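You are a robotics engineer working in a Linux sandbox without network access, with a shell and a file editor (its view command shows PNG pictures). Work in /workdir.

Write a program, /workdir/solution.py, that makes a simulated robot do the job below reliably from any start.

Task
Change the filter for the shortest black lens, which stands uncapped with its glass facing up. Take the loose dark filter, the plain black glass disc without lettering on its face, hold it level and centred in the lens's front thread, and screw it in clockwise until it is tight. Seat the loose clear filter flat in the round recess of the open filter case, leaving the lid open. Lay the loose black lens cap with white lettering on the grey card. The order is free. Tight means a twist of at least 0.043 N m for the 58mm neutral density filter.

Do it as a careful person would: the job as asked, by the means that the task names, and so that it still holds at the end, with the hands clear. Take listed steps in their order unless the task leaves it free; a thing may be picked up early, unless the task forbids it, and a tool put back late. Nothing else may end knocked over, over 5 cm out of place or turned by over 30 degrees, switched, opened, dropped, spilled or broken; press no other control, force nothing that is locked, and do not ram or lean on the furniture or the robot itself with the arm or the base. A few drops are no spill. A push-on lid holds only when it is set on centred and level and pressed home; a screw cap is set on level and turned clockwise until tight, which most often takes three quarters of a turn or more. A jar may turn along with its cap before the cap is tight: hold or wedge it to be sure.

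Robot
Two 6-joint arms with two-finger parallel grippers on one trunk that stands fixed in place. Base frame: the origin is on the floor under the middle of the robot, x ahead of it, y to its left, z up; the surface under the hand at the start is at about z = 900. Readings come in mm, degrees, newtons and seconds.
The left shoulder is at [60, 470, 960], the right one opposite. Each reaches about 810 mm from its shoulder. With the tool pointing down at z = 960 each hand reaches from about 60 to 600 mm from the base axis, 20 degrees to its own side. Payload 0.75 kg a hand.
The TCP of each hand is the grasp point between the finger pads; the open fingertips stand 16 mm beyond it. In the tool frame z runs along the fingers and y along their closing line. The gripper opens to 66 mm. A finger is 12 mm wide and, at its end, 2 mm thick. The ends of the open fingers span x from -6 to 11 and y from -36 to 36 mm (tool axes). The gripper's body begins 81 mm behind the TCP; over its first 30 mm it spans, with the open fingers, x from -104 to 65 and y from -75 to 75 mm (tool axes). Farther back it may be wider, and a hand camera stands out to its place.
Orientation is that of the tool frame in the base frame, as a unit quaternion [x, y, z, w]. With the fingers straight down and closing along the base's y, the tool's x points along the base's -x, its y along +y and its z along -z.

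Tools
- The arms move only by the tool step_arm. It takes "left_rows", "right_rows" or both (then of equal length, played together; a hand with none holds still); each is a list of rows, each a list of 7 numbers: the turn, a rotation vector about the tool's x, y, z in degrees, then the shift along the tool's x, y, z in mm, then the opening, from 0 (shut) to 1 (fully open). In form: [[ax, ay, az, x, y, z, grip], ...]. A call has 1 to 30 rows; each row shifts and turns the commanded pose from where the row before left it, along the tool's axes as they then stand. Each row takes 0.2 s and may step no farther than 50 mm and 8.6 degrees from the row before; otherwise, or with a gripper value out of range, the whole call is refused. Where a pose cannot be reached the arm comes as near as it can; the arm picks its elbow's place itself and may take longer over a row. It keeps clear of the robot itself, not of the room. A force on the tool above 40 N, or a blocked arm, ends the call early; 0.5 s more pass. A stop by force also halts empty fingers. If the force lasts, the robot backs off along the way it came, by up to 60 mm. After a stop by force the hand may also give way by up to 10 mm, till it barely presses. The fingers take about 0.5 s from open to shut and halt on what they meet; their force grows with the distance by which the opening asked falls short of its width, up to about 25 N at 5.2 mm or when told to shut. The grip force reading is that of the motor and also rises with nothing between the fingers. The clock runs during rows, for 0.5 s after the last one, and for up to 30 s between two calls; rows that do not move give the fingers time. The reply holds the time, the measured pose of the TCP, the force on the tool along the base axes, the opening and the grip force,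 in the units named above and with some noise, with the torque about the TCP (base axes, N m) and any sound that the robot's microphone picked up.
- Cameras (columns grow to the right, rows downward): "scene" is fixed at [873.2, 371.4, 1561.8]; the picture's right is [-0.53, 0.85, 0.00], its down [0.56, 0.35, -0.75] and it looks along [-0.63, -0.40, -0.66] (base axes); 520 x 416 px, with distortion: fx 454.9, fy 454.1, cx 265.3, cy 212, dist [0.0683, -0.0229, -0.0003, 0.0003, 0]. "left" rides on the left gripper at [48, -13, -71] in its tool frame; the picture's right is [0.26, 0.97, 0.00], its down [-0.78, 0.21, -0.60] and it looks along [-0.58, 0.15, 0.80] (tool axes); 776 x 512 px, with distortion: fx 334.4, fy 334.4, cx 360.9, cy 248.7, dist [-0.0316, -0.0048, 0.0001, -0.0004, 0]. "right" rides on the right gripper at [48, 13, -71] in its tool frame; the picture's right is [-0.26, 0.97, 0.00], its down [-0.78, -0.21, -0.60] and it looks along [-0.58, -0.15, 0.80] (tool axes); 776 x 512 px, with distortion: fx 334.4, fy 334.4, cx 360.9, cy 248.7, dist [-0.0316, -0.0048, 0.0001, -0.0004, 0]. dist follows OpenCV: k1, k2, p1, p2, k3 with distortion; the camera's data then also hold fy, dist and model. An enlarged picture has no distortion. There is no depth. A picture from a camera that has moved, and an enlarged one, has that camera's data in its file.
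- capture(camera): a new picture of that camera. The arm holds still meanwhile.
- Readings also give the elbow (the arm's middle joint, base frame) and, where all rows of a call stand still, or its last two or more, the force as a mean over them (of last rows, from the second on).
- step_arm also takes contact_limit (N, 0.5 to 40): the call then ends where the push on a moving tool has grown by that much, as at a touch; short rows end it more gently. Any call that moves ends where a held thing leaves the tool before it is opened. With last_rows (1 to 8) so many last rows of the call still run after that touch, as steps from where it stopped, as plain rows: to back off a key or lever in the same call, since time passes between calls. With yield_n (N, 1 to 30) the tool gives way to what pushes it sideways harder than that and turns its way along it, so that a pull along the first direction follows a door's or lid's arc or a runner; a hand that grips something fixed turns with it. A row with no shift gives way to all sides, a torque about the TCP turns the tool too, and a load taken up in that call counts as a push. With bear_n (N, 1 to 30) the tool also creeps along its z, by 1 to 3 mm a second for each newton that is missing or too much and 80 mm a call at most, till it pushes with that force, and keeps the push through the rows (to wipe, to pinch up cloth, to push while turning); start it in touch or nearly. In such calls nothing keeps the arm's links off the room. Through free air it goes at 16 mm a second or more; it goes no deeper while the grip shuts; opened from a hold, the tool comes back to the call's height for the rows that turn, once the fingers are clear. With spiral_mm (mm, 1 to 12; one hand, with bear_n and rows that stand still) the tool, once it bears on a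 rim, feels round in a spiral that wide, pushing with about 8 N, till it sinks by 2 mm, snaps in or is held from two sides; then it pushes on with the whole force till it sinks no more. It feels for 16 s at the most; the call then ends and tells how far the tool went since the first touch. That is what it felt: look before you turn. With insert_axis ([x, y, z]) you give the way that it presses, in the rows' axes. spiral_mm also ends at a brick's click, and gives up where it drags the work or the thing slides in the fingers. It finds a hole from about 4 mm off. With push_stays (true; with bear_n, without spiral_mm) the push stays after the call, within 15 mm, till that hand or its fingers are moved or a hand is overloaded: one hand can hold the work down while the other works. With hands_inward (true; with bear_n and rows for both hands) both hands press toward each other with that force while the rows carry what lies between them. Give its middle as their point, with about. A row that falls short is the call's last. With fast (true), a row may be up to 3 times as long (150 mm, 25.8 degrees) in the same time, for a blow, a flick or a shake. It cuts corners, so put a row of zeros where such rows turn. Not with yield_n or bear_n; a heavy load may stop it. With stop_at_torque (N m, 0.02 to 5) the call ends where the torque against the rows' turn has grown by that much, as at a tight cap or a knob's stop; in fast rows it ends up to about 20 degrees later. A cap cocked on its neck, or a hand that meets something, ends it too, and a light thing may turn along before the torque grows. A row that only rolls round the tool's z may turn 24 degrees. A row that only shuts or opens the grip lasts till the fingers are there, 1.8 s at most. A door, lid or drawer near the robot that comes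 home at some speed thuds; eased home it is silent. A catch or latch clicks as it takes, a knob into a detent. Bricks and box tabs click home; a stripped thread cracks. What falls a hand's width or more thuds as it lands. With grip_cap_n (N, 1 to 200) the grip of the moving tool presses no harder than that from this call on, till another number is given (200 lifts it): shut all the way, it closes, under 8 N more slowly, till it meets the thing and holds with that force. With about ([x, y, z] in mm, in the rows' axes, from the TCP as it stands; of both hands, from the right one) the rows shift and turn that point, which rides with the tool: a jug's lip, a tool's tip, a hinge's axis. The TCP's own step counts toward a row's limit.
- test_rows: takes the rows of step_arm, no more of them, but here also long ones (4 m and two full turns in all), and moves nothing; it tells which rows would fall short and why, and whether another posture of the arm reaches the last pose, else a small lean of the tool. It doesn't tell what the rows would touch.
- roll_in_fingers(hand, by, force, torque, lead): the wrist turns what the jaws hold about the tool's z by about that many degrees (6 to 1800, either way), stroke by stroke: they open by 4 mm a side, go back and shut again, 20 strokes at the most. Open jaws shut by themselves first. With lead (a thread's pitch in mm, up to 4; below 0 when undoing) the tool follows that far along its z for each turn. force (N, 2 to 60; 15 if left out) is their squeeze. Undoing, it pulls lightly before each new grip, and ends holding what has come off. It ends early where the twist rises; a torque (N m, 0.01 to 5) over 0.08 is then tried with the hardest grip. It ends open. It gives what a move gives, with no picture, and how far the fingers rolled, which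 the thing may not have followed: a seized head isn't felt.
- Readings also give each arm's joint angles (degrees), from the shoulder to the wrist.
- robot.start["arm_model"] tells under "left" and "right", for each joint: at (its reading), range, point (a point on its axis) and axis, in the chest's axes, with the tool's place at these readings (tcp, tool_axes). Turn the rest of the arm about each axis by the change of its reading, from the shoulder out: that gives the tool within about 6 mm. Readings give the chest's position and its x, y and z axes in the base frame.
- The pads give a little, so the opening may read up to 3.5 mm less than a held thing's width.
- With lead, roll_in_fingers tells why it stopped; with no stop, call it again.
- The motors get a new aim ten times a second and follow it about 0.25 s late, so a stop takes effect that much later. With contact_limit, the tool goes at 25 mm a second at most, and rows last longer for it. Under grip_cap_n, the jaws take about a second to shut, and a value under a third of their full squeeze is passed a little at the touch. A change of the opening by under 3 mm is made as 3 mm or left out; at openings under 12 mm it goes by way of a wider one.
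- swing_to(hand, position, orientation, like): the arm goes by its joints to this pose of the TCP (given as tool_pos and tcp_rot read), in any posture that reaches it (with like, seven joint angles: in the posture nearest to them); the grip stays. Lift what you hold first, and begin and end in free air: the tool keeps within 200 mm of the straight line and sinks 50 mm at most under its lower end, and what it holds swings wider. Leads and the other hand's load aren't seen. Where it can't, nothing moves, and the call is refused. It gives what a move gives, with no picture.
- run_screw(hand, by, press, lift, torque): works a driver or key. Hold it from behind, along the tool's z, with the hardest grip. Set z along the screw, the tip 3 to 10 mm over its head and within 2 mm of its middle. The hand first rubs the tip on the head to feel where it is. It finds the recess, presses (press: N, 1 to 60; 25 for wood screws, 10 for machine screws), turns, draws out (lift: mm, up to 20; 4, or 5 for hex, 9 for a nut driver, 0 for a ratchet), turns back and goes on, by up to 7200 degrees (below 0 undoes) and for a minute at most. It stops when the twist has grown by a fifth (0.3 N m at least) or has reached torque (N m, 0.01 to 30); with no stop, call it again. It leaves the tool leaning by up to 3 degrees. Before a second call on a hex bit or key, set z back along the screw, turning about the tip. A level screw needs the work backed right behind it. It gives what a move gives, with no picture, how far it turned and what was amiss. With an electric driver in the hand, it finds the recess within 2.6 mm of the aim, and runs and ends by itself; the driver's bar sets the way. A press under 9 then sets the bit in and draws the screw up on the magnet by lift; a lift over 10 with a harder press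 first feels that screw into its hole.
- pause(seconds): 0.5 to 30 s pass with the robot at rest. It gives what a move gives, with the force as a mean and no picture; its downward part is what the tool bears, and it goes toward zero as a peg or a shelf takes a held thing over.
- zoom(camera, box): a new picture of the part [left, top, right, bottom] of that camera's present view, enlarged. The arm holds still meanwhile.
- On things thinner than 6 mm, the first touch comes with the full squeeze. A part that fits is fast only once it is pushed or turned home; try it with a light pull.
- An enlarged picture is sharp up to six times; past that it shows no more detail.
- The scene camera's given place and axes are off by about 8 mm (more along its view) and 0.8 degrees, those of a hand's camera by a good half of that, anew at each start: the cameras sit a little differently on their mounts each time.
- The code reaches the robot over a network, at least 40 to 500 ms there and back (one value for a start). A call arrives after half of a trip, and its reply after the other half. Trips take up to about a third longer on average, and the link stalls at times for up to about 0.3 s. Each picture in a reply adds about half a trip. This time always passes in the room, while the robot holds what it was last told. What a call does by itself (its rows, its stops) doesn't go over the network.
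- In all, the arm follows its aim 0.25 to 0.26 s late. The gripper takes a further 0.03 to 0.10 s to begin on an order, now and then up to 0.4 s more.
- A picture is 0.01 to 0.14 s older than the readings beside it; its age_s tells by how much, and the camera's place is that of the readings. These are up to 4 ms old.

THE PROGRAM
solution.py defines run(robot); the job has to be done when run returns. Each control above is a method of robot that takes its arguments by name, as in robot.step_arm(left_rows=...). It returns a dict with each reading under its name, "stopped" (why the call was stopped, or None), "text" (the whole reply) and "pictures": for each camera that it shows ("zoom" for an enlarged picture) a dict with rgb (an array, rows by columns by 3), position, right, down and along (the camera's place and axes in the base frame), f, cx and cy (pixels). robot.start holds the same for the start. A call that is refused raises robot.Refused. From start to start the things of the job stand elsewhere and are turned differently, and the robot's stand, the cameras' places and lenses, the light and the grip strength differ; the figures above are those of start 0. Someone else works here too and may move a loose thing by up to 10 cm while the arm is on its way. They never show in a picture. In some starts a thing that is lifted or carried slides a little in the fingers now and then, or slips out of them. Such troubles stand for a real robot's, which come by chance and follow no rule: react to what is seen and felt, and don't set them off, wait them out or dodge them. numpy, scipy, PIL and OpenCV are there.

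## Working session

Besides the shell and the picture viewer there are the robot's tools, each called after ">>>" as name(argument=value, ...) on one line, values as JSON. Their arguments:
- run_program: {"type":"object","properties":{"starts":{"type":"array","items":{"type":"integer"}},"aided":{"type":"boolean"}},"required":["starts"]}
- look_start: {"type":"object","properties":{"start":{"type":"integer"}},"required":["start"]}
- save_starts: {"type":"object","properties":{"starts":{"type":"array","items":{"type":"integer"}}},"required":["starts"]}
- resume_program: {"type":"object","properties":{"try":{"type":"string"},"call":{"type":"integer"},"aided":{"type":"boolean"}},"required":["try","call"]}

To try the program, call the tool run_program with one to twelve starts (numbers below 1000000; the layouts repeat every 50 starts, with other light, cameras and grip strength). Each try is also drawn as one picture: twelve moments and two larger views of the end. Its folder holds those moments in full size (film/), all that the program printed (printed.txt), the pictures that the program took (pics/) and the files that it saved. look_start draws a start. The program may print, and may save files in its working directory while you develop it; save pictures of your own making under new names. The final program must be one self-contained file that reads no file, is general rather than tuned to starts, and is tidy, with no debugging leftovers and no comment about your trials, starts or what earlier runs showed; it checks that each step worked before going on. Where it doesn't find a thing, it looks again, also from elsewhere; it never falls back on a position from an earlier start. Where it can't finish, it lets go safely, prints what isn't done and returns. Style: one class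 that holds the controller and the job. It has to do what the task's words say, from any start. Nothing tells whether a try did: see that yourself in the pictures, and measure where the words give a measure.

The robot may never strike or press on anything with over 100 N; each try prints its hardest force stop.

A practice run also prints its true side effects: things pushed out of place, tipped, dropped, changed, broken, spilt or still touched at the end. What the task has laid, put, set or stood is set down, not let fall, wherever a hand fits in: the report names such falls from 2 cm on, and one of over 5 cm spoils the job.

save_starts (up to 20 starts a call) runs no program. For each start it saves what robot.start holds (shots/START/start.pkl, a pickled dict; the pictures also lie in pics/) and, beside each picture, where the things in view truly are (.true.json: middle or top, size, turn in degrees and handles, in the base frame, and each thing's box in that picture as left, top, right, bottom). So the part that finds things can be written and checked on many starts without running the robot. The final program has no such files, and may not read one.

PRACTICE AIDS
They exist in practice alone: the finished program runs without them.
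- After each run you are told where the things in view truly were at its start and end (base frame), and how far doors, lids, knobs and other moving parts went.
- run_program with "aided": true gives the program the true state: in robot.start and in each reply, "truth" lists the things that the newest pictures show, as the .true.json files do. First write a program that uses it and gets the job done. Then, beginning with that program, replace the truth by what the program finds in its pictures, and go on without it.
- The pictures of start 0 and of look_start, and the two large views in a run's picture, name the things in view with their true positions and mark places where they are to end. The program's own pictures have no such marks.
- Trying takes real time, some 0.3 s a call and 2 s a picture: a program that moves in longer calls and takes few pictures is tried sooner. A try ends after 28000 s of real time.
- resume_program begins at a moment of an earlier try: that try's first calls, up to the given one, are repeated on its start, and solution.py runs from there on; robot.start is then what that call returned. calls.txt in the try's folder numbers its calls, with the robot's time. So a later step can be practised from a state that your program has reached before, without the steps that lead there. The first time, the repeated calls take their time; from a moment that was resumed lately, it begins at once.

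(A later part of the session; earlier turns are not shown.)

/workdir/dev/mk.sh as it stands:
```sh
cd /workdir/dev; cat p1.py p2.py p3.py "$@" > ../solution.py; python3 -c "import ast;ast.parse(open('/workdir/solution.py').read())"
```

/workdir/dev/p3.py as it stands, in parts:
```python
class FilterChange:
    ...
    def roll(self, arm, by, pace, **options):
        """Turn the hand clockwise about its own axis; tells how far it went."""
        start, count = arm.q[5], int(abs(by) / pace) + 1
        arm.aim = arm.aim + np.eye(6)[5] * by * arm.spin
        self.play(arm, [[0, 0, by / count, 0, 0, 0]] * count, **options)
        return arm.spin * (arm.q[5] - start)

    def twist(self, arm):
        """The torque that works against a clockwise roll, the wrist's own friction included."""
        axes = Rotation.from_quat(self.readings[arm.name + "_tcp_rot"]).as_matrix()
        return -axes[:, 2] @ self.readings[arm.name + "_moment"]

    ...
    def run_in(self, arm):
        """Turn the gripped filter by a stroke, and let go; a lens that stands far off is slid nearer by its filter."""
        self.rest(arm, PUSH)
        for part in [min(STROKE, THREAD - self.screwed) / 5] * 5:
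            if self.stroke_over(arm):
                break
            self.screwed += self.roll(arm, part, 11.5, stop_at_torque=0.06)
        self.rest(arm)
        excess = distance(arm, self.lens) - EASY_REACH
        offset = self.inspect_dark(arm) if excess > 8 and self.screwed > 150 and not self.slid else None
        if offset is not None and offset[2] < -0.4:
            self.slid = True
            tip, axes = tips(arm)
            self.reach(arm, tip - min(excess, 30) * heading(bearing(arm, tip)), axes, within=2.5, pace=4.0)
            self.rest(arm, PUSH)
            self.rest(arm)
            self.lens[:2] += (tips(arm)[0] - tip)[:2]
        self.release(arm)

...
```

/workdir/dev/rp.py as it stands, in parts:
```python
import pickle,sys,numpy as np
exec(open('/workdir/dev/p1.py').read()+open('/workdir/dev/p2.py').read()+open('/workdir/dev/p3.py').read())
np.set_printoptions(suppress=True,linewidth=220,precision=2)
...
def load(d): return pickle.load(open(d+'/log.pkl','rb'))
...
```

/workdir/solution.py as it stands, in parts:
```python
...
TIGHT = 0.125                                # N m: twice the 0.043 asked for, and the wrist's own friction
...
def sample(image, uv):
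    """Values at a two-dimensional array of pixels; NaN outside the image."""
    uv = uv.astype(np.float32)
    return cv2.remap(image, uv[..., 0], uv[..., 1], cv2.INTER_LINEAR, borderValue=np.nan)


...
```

```bash
cd /workdir; grep "roll\|tighten\|run_in\|shut\|inspect_dark" runs/046_start13/trace.txt | awk '$1>225' | sed 's/  */ /g; s/\[ /[/g; s/gap [0-9.]* //; s/tilt \[[^]]*\] //' | cut -c1-170; cat dev/tw.py
```

```text
249 t 419 shut right [1] -> tip [463.7 -140.3 902.9] q5 -57 Fz -0.6 tw 0.005
271 t 450 roll right 66 11.5 [1] -> 65.22 tip [397.5 -37.4 965.5] q5 -100 Fz 10.6 tw 0.131 lens[385, -22]/-116/0/908 dark[379, -20]/-33/1/962
272 t 452 roll right 66 11.5 [1] -> 65.91 tip [396.9 -37.2 965.4] q5 -34 Fz 7.1 tw 0.079 lens[380, -26]/-180/0/908 dark[379, -20]/-99/1/963
273 t 454 roll right 66 11.5 [1] -> 66.25 tip [397.1 -37.8 964.3] q5 32 Fz -5.5 tw 0.050 lens[379, -21]/155/0/908 dark[379, -21]/-165/0/963
275 t 455 inspect_dark right [1] -> [-0. -0.1 -0.6] 
280 t 463 run_in right [11] -> 197.3914764127783
286 t 475 inspect_dark right [1] -> [0.1 0.1 -0.7] 
290 t 482 shut right [1] -> tip [379.1 -59.5 967. ] q5 -165 Fz -0.3 tw 0.043
292 t 485 roll right 66 11.5 [1] -> 65.68 tip [379.1 -60.2 966.5] q5 -99 Fz 1.3 tw 0.045 lens[361, -44]/155/0/908 dark[361, -43]/130/0/963
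293 t 487 roll right 66 11.5 [1] -> 65.9 tip [378.9 -59.9 965.3] q5 -33 Fz 12.8 tw 0.013 lens[361, -43]/154/0/908 dark[361, -43]/64/0/962
294 t 489 roll right 66 11.5 [1] -> 66.12 tip [377.9 -59.7 965.1] q5 33 Fz 6.3 tw 0.002 lens[361, -43]/154/0/908 dark[361, -43]/-2/0/962
295 t 491 roll right 66 11.5 [1] -> 65.99 tip [378.3 -59.3 965. ] q5 99 Fz 16.4 tw 0.011 lens[361, -43]/154/0/908 dark[361, -43]/-68/0/962
296 t 492 roll right 66 11.5 [1] -> 65.8 tip [378.6 -59.3 964.8] q5 165 Fz 13.5 tw 0.031 lens[361, -44]/154/0/908 dark[361, -43]/-133/0/962
298 t 495 run_in right [8] -> 526.8856495539992
306 t 514 inspect_dark right [1] -> [0. -0.1 -1.3] 
323 t 533 shut right [1] -> tip [379. -59.5 966.4] q5 -165 Fz 6.0 tw 0.010
325 t 536 roll right 34.62 11.5 [1] -> 34.44 tip [379.1 -60.3 964.9] q5 -131 Fz 10.3 tw 0.014 lens[361, -44]/154/0/908 dark[361, -44]/-168/0/962
326 t 537 roll right 34.62 11.5 [1] -> 34.28 tip [379. -60.7 964.8] q5 -96 Fz 3.5 tw 0.037 lens[361, -44]/154/0/908 dark[361, -44]/158/0/962
327 t 538 roll right 34.62 11.5 [1] -> 34.98 tip [378.4 -60.8 964.5] q5 -61 Fz 0.7 tw 0.046 lens[361, -44]/153/0/908 dark[361, -44]/123/0/962
329 t 541 run_in right [6] -> 630.5832092376265
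334 t 549 inspect_dark right [1] -> [0.1 -0. -1.5] 
337 t 555 shut right [1] -> tip [377.9 -60.2 966.4] q5 -165 Fz 1.7 tw 0.015
339 t 557 roll right 13.88 11.5 [1] -> 13.43 tip [378.1 -60.3 964.8] q5 -152 Fz 18.1 tw 0.047 lens[360, -44]/153/0/908 dark[360, -44]/110/0/962
340 t 558 roll right 13.88 11.5 [1] -> 14.15 tip [377.9 -60.3 964.3] q5 -138 Fz 14.2 tw 0.041 lens[360, -44]/153/0/908 dark[360, -44]/96/0/962
342 t 560 run_in right [5] -> 658.1646524289349
347 t 566 inspect_dark right [1] -> [0.3 -0. -1.2] 
350 t 572 shut right [1] -> tip [377.4 -61.1 965.7] q5 -165 Fz 0.1 tw 0.014
352 t 574 roll right 4 4 [1] -> 3.717 tip [377.1 -61.1 964.9] q5 -161 Fz 12.5 tw 0.029 lens[360, -45]/153/0/908 dark[360, -45]/92/0/962
353 t 575 roll right 10 4 [1] -> 9.986 tip [377.1 -61.2 964.9] q5 -151 Fz 11.7 tw 0.023 lens[360, -45]/153/0/908 dark[360, -45]/82/0/962
354 t 576 roll right 10 4 [1] -> 10.06 tip [377.1 -61.3 964.7] q5 -141 Fz 18.3 tw -0.000 lens[360, -45]/153/0/908 dark[360, -45]/72/0/962
355 t 578 roll right 10 4 [1] -> 10.02 tip [376.9 -61.6 964.9] q5 -131 Fz 5.4 tw -0.008 lens[360, -46]/153/0/908 dark[359, -45]/62/0/962
356 t 579 roll right 10 4 [1] -> 9.909 tip [377. -61.6 964.8] q5 -121 Fz 12.7 tw 0.019 lens[360, -46]/152/0/908 dark[360, -45]/52/0/962
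357 t 580 roll right 10 4 [1] -> 10.09 tip [377.2 -61.6 964.7] q5 -111 Fz 12.9 tw 0.074 lens[360, -46]/152/0/908 dark[360, -45]/42/0/962
359 t 582 roll right 10 4 [1] -> 9.603 tip [377.1 -61.6 964.7] q5 -101 Fz 6.6 tw 0.058 lens[360, -46]/152/0/908 dark[360, -45]/32/0/962
360 t 583 roll right 10 4 [1] -> 10.34 tip [377. -61.9 964.6] q5 -91 Fz 3.8 tw -0.006 lens[360, -46]/152/0/908 dark[360, -46]/21/0/962
361 t 584 roll right 10 4 [1] -> 9.92 tip [376.8 -61.9 964.4] q5 -81 Fz 19.6 tw 0.034 lens[360, -46]/152/0/908 dark[360, -46]/11/0/962
363 t 587 tighten right [13] -> False 741.8092938829283
368 t 594 inspect_dark right [1] -> [0.2 -0.1 -1.5] 
371 t 600 shut right [1] -> tip [376.4 -63. 965.9] q5 -165 Fz 0.3 tw 0.025
373 t 602 roll right 4 4 [1] -> 3.784 tip [376.1 -62.6 964.3] q5 -161 Fz 18.2 tw 0.068 lens[359, -46]/152/0/908 dark[359, -46]/7/0/961
375 t 604 tighten right [4] -> False 745.5928362457303
380 t 609 inspect_dark right [1] -> [-0. 0.1 -1.6] 
386 t 618 shut right [1] -> tip [376.2 -61. 967.3] q5 -165 Fz -0.5 tw 0.015
388 t 620 roll right 4 4 [1] -> 3.816 tip [376.3 -61. 966.9] q5 -161 Fz 18.2 tw 0.035 lens[359, -45]/152/0/908 dark[359, -45]/3/0/962
389 t 621 roll right 10 4 [1] -> 10.3 tip [376.2 -61.2 966.8] q5 -151 Fz 12.4 tw 0.020 lens[359, -45]/152/0/908 dark[359, -45]/-8/0/962
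390 t 622 roll right 10 4 [1] -> 9.848 tip [376.2 -61.2 966.9] q5 -141 Fz 7.7 tw 0.049 lens[359, -45]/152/0/908 dark[359, -45]/-17/0/961
391 t 623 roll right 10 4 [1] -> 10.23 tip [376.2 -61.4 966.9] q5 -131 Fz 12.9 tw 0.026 lens[359, -45]/151/0/908 dark[358, -45]/-28/0/961
392 t 625 roll right 10 4 [1] -> 9.672 tip [376.2 -61.4 966.8] q5 -121 Fz 10.5 tw 0.066 lens[358, -45]/151/0/908 dark[358, -45]/-37/0/961
393 t 626 roll right 10 4 [1] -> 10.24 tip [376. -61.6 966.8] q5 -111 Fz 2.1 tw 0.026 lens[358, -46]/151/0/908 dark[358, -45]/-48/0/961
395 t 628 roll right 10 4 [1] -> 9.753 tip [376.1 -61.6 966.7] q5 -100 Fz 11.0 tw 0.019 lens[358, -46]/151/0/908 dark[358, -46]/-58/0/961
396 t 629 roll right 10 4 [1] -> 9.915 tip [376.1 -61.6 966.7] q5 -91 Fz 9.9 tw 0.041 lens[358, -46]/151/0/908 dark[358, -46]/-68/0/961
397 t 631 roll right 10 4 [1] -> 10.38 tip [376. -61.7 966.6] q5 -80 Fz 8.1 tw 0.018 lens[358, -46]/151/0/908 dark[358, -46]/-78/0/961
398 t 632 roll right 10 4 [1] -> 9.699 tip [376. -61.8 966.5] q5 -70 Fz 11.6 tw 0.031 lens[358, -46]/151/0/908 dark[358, -46]/-88/0/961
399 t 633 roll right 10 4 [1] -> 10.26 tip [375.9 -61.8 966.5] q5 -60 Fz 15.3 tw 0.025 lens[358, -46]/151/0/908 dark[358, -46]/-98/0/961
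400 t 634 roll right 10 4 [1] -> 9.925 tip [375.9 -61.8 966.5] q5 -50 Fz 19.6 tw 0.016 lens[358, -46]/151/0/908 dark[358, -46]/-108/0/961
402 t 636 roll right 10 4 [1] -> 9.738 tip [375.6 -61.9 966.4] q5 -40 Fz 18.3 tw 0.100 lens[358, -46]/151/0/908 dark[358, -46]/-118/0/961
403 t 637 roll right 4 4 [1] -> 3.868 tip [375.5 -61.9 966.4] q5 -36 Fz 17.9 tw 0.043 lens[358, -46]/150/0/908 dark[358, -46]/-122/0/961
404 t 638 roll right 10 4 [1] -> 9.933 tip [375.4 -62. 966.4] q5 -26 Fz 15.7 tw 0.106 lens[358, -46]/150/0/908 dark[358, -46]/-132/0/961
405 t 639 roll right 4 4 [1] -> 3.961 tip [375.4 -61.9 966.4] q5 -22 Fz 24.4 tw 0.101 lens[358, -46]/150/0/908 dark[358, -46]/-136/0/961
406 t 640 roll right 4 4 [1] -> 3.551 tip [375.4 -62. 966.4] q5 -19 Fz 19.9 tw 0.252 lens[358, -46]/149/0/908 dark[358, -46]/-140/0/961
408 t 643 tighten right [22] -> True 890.6654259644538
413 t 652 inspect_dark right [1] -> [0. -0. -2.] 
import pickle,glob,sys,numpy as np
from scipy.spatial.transform import Rotation as R
rows=[];turns=[]
for d in sorted(sum([glob.glob('/workdir/runs/'+g) for g in sys.argv[1:]],[])):
    try: L=pickle.load(open(d+'/log.pkl','rb'))
    except Exception: continue
    seq=[]
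    for n,k,o,m in L[1:]:
        if m and m['tag'][-2:]==['tighten','roll'] and 'dark' in m['truth']:
            h='left' if 'left_rows' in k else 'right'
            tw=-R.from_quat(o[h+'_tcp_rot']).inv().apply(o[h+'_moment'])[2]
            seq.append((m['truth']['dark']['yaw'],m['truth']['lens']['yaw'],tw))
    if not seq: continue
    s=np.array(seq); t=L[-1][3]['truth']
    rel=(s[:,0]-s[:,1]-(t['dark']['yaw']-t['lens']['yaw'])+180)%360-180
    dl=np.append(0,np.diff(s[:,1]))
    rows+=list(zip(rel,dl,s[:,2]))
    print(d[-13:],'end rel %d'%((t['dark']['yaw']-t['lens']['yaw'])%360),'lens before %d end %d'%(s[0,1]+90,t['lens']['yaw']+90),' '.join('%d:%.0f'%(r,100*w) for r,w in zip(rel,s[:,2]) if r<22))
r=np.array(rows)
for a,b in ((40,200),(25,40),(18,25),(14,18),(10,14),(6,10),(2,6),(-3,2)):
    m=(r[:,0]>=a)&(r[:,0]<b); print(a,b,m.sum(),'%.3f %.3f'%(r[m,2].mean(),r[m,2].std()))
m=r[:,1]<-7; print('sliding',m.sum(),r[m,2].mean(),r[m,2].std())
```

```bash
cd /workdir; python3 - <<'F'
import pickle,glob,numpy as np
from scipy.spatial.transform import Rotation as R
rows=[]
for d in sorted(glob.glob('/workdir/runs/04[267]_start*')):
    L=pickle.load(open(d+'/log.pkl','rb')); prev=None
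    for i,(n,k,o,m) in enumerate(L):
        if m and m['tag'][-2:]==['run_in','roll']:
            h='left' if 'left_rows' in k else 'right'
            tw=-R.from_quat(o[h+'_tcp_rot']).inv().apply(o[h+'_moment'])[2]
            dl=(m['truth']['lens']['yaw']-L[i-1][3]['truth']['lens']['yaw']+180)%360-180
            rows.append((tw,dl,d[-11:],i,o['stopped']))
    t=L[-1][3]['truth']; print(d[-12:],int((t['lens']['yaw']+90+180)%360-180),end='; ')
print()
tw=np.array([r[0] for r in rows]); dl=np.array([r[1] for r in rows])
print(len(tw),np.percentile(tw[abs(dl)<5],[50,90,99,100]))
for r in rows:
    if abs(r[1])>=5 or r[0]>0.095: print('%.3f %d %s %d %s'%r)
F
```

```text
s/042_start1 -38; /042_start11 -25; /042_start12 -13; s/042_start2 -16; /042_start47 -15; s/042_start5 -18; s/046_start0 -10; /046_start13 -122; /046_start14 -17; /046_start25 -23; /046_start27 -15; /046_start28 -10; /046_start42 -15; /046_start44 -9; s/046_start6 -17; s/046_start7 -9; /047_start11 -21; /047_start33 -7; /047_start63 -20; /047_start64 -6; /047_start75 -9; /047_start77 -15; s/047_start9 -7; /047_start94 -6; 
263 [0.03217757 0.06207167 0.09829103 0.2236621 ]
0.088 -25 /042_start1 284 None
0.150 -4 042_start47 246 None
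0.131 -20 046_start13 271 None
0.079 -64 046_start13 272 None
0.050 -25 046_start13 273 None
0.103 0 /046_start6 247 None
0.224 -4 /046_start6 267 None
```

```bash
cd /workdir; python3 - <<'F'
def sub(path, old, new, n=1):
    s=open(path).read(); assert s.count(old)==n, (path, old, s.count(old)); open(path,'w').write(s.replace(old,new))
p3='/workdir/dev/p3.py'
sub(p3,'''            self.screwed += self.roll(arm, part, 11.5, stop_at_torque=0.06)
''','''            self.screwed += self.roll(arm, part, 11.5, stop_at_torque=0.06)
            if self.twist(arm) > TIGHT:
                break
''')
F
for i in 1 2 3; do cp dev/p$i.py dev/p${i}_047.py; done; sh dev/mk.sh; diff dev/final_043.py solution.py; awk 'length>120' solution.py; python3 -m pyflakes solution.py 2>&1 | head; python3 - <<'F'
import ast,re
src=open('/workdir/solution.py').read(); t=ast.parse(src)
names=[n.name for n in ast.walk(t) if isinstance(n,ast.FunctionDef)]+[x.id for n in t.body if isinstance(n,ast.Assign) for x in n.targets if isinstance(x,ast.Name)]
print([n for n in names if len(re.findall(r'\b%s\b'%n,src))<2])
F
```

```text
19c19
< MIDDLE = np.stack(np.broadcast_arrays(*np.ogrid[200:561:10, -320:321:10], TABLE), -1)      # where both hands reach
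---
> MIDDLE = np.stack(np.broadcast_arrays(*np.ogrid[200:561:10, -410:411:10], TABLE), -1)      # spots near the robot
33c33
< BERTH = 75.0                                 # a disc that falls this far from the lens's axis misses it
---
> LOW = 26.0                                   # their height while they carry a disc, which then can't fall far
84,85c84,85
< def placed(spot, frame=np.eye(3)):
<     """Where a thing lies and how it is turned; a slant too small to be told from none is left out."""
---
> def placed(spot, frame=np.eye(3), by=None):
>     """Where a thing lies, how it is turned and which arm saw it; a slant too small to be told from none is left out."""
87c87
<     return SimpleNamespace(spot=spot, yaw=np.degrees(np.arctan2(frame[1, 0], frame[0, 0])),
---
>     return SimpleNamespace(spot=spot, by=by, yaw=np.degrees(np.arctan2(frame[1, 0], frame[0, 0])),
91,100d90
< def way_round(start, end, obstacle):
<     """The corners by which the way between two spots keeps clear of an obstacle, unless it begins or ends there."""
<     ahead, aside = (end - start)[:2], (obstacle - start)[:2]
<     share = aside @ ahead / (ahead @ ahead + 1)
<     off = share * ahead - aside
<     if np.linalg.norm(off) < BERTH and 0 < share < 1 and min(np.linalg.norm(aside), np.linalg.norm(ahead - aside)) > 30:
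<         return [obstacle[:2] + 1.25 * BERTH * unit(off + 1e-6)]
<     return []
< 
< 
587,588c577,578
< def straight_path(arm, position, axes, pace):
<     """Joint angles along a smooth, straight way to a true pose, and the way each joint turns there."""
---
> def straight_path(arm, first, position, axes, pace):
>     """Joint angles along a smooth, straight way from the first ones to a true pose, and the way each joint turns."""
590c580
<     start, facing = tool_pose(arm, arm.q)
---
>     start, facing = tool_pose(arm, first)
594c584
<     roll += 360 * round((arm.spin * (goal[5] - arm.q[5]) - roll) / 360)
---
>     roll += 360 * round((arm.spin * (goal[5] - first[5]) - roll) / 360)
597c587
<     path = [arm.q]
---
>     path = [first]
601c591
<         path.append(arm.q + share * (goal - arm.q) if q is None else q)
---
>         path.append(first + share * (goal - first) if q is None else q)
685c675
<         path, ways = straight_path(arm, position, axes, pace)
---
>         path, ways = straight_path(arm, arm.q, position, axes, pace)
728c718
<         if tip[2] < TABLE + height - 10:
---
>         if tip[2] < TABLE + height - 5:
738c728
<         """Go over a spot, high above all things and with the other arm out of the way; a load goes round the lens."""
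---
>         """Go over a spot, high above all things and with the other arm out of the way."""
740,743c730
<         self.rise(arm)
<         if arm.held and "lens" in self.places:
<             for corner in way_round(tips(arm)[0], spot, self.places["lens"].spot):
<                 self.reach(arm, on_table(corner, height), attitude(bearing(arm, corner), arm.held.lean), within=15.0)
---
>         self.rise(arm, min(height, CRUISE))
745a733,741
>     def bring(self, arm, spot, axes):
>         """Take the held disc over a spot, as near the table as the lens allows, so that a slip does little harm."""
>         self.rise(arm, LOW)
>         stops = self.way_round(arm, spot, axes) if "lens" in self.places else []
>         for stop in stops:
>             self.reach(arm, *stop)
>         if not stops:
>             self.travel(arm, spot, axes)
> 
777c773
<     def remember(self, found, eye, axes):
---
>     def remember(self, found, eye, axes, by=None):
783c779
<                 noted[name], self.places[name] = fit, placed(spot, axes @ fit.axes)
---
>                 noted[name], self.places[name] = fit, placed(spot, axes @ fit.axes, by)
809c805,806
<         found = self.remember(detect(pic, eye, axes, 450, 1 if arm.calibrated else 4), eye, axes)
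---
>         found = detect(pic, eye, axes, 450, 1 if arm.calibrated else 4)
>         found = self.remember(found, eye, axes, arm if arm.calibrated else None)
846,847c843,844
<     def locate(self, arm, name):
<         """Look at a thing from above, if need be from two more sides, and tell where it is now."""
---
>     def sight(self, arm, name):
>         """Look at a thing from above, if need be from two more sides; tells whether it was there."""
853,855c850,858
<                 return self.places[name].spot
<         del self.places[name]
<         raise RuntimeError(f"the {name} is no longer where it was")
---
>                 return True
>         return False
> 
>     def locate(self, arm, name):
>         """Where a thing is now."""
>         if not self.sight(arm, name):
>             del self.places[name]
>             raise RuntimeError(f"the {name} is no longer where it was")
>         return self.places[name].spot
948a952,982
>     def bare(self, step=1):
>         """Spots, step cm apart, round which the table's top has been seen for more than a disc's width."""
>         disc = cv2.getStructuringElement(cv2.MORPH_ELLIPSE, (9, 9))
>         return MIDDLE[::step, ::step][cv2.erode(self.wood.astype(np.uint8), disc, borderValue=0)[::step, ::step] > 0]
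> 
>     def way_round(self, arm, spot, axes):
>         """The stops on a low way to a spot that keeps the hand and its disc off the lens; none if there is no such way.
> 
>         The arms don't quite agree on where things are, so a lens that the other one saw gets a wider berth.
>         """
>         berth, held, start = 12 if self.places["lens"].by is arm else 45, arm.held, tips(arm)[0]
>         body = np.vstack([HAND, [held.foot + TIP * UP + 30 * held.frame @ heading(a) for a in range(0, 360, 20)]])
> 
>         def free(stops):
>             path = [arm.q]
>             for tip, facing in stops:
>                 if joints_for(arm, tip - TIP * facing[:, 2], facing, spare=STRETCH) is None:
>                     return False
>                 path = straight_path(arm, path[-1], *leaning(arm, tip, facing, 25), 25.0)[0]
>                 positions, facings = tool_pose(arm, path)
>                 if self.room((positions[:, None] + body @ facings.swapaxes(1, 2)).reshape(-1, 3), ())["lens"] < berth:
>                     return False
>             return True
> 
>         corners = sorted(self.bare(3), key=lambda corner: np.linalg.norm([corner - start, corner - spot], axis=1).sum())
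>         detours = [[(corner, attitude(bearing(arm, corner) + swing, held.lean))]
>                    for corner in corners for swing in (0, -50, 50)]
>         ways = ([(on_table(stop, height), facing) for stop, facing in detour + [(spot, axes)]]
>                 for height in (LOW, LOW + 22) for detour in [[]] + detours)
>         return next(filter(free, ways), [])
> 
951,953c985
<         disc = cv2.getStructuringElement(cv2.MORPH_ELLIPSE, (9, 9))
<         bare = cv2.erode(self.wood.astype(np.uint8), disc, borderValue=0)
<         rooms = [(min(self.room(spot[None], (name,)).values(), default=99), spot) for spot in MIDDLE[bare > 0]]
---
>         rooms = [(min(self.room(spot[None], (name,)).values(), default=99), spot) for spot in self.bare()]
978c1010,1013
<         """Look at a loose disc once more, take it by its rim, and lift it if it sits well in the fingers."""
---
>         """Look at a loose disc once more, and at the lens that it may have to pass; take it by its rim and lift it."""
>         lens = self.places.get("lens")
>         if lens and lens.by is not arm and distance(arm, lens.spot) < 650:
>             self.sight(arm, "lens")
993c1028
<         self.rise(arm, 30)
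---
>         self.rise(arm, LOW)
995,996d1029
<         if self.gap(arm) > width - SLID:
<             self.rise(arm)
1034c1067
<             self.travel(arm, spot, axes)
---
>             self.bring(arm, spot, axes)
1135d1167
<             self.travel(arm, spot, axes)
1136a1169
>                 self.travel(arm, spot, axes)
1140a1174,1175
>             else:
>                 self.bring(arm, spot, axes)
1161c1196
<         self.places["lens"].spot = on_table(self.lens)
---
>         self.places["lens"] = placed(on_table(self.lens), by=arm)
1184a1220,1221
>             if self.twist(arm) > TIGHT:
>                 break
1253c1290
<                 self.travel(arm, self.lens, attitude(bearing(arm, self.lens)))
---
>                 self.travel(arm, self.lens, tips(arm)[1], MOUTH[2] + HOVER + 4)
python3.13: No module named pyflakes
['__init__']
```

```bash
cd /workdir; cp solution.py dev/final_048.py; python3 -c "
import random; random.seed(); L=random.sample(range(50),12); print([50*random.randrange(300,19000)+l for l in L])"
```

```text
[925070, 604897, 236654, 429084, 316340, 457952, 823838, 789763, 251149, 846169, 851496, 279791]
```

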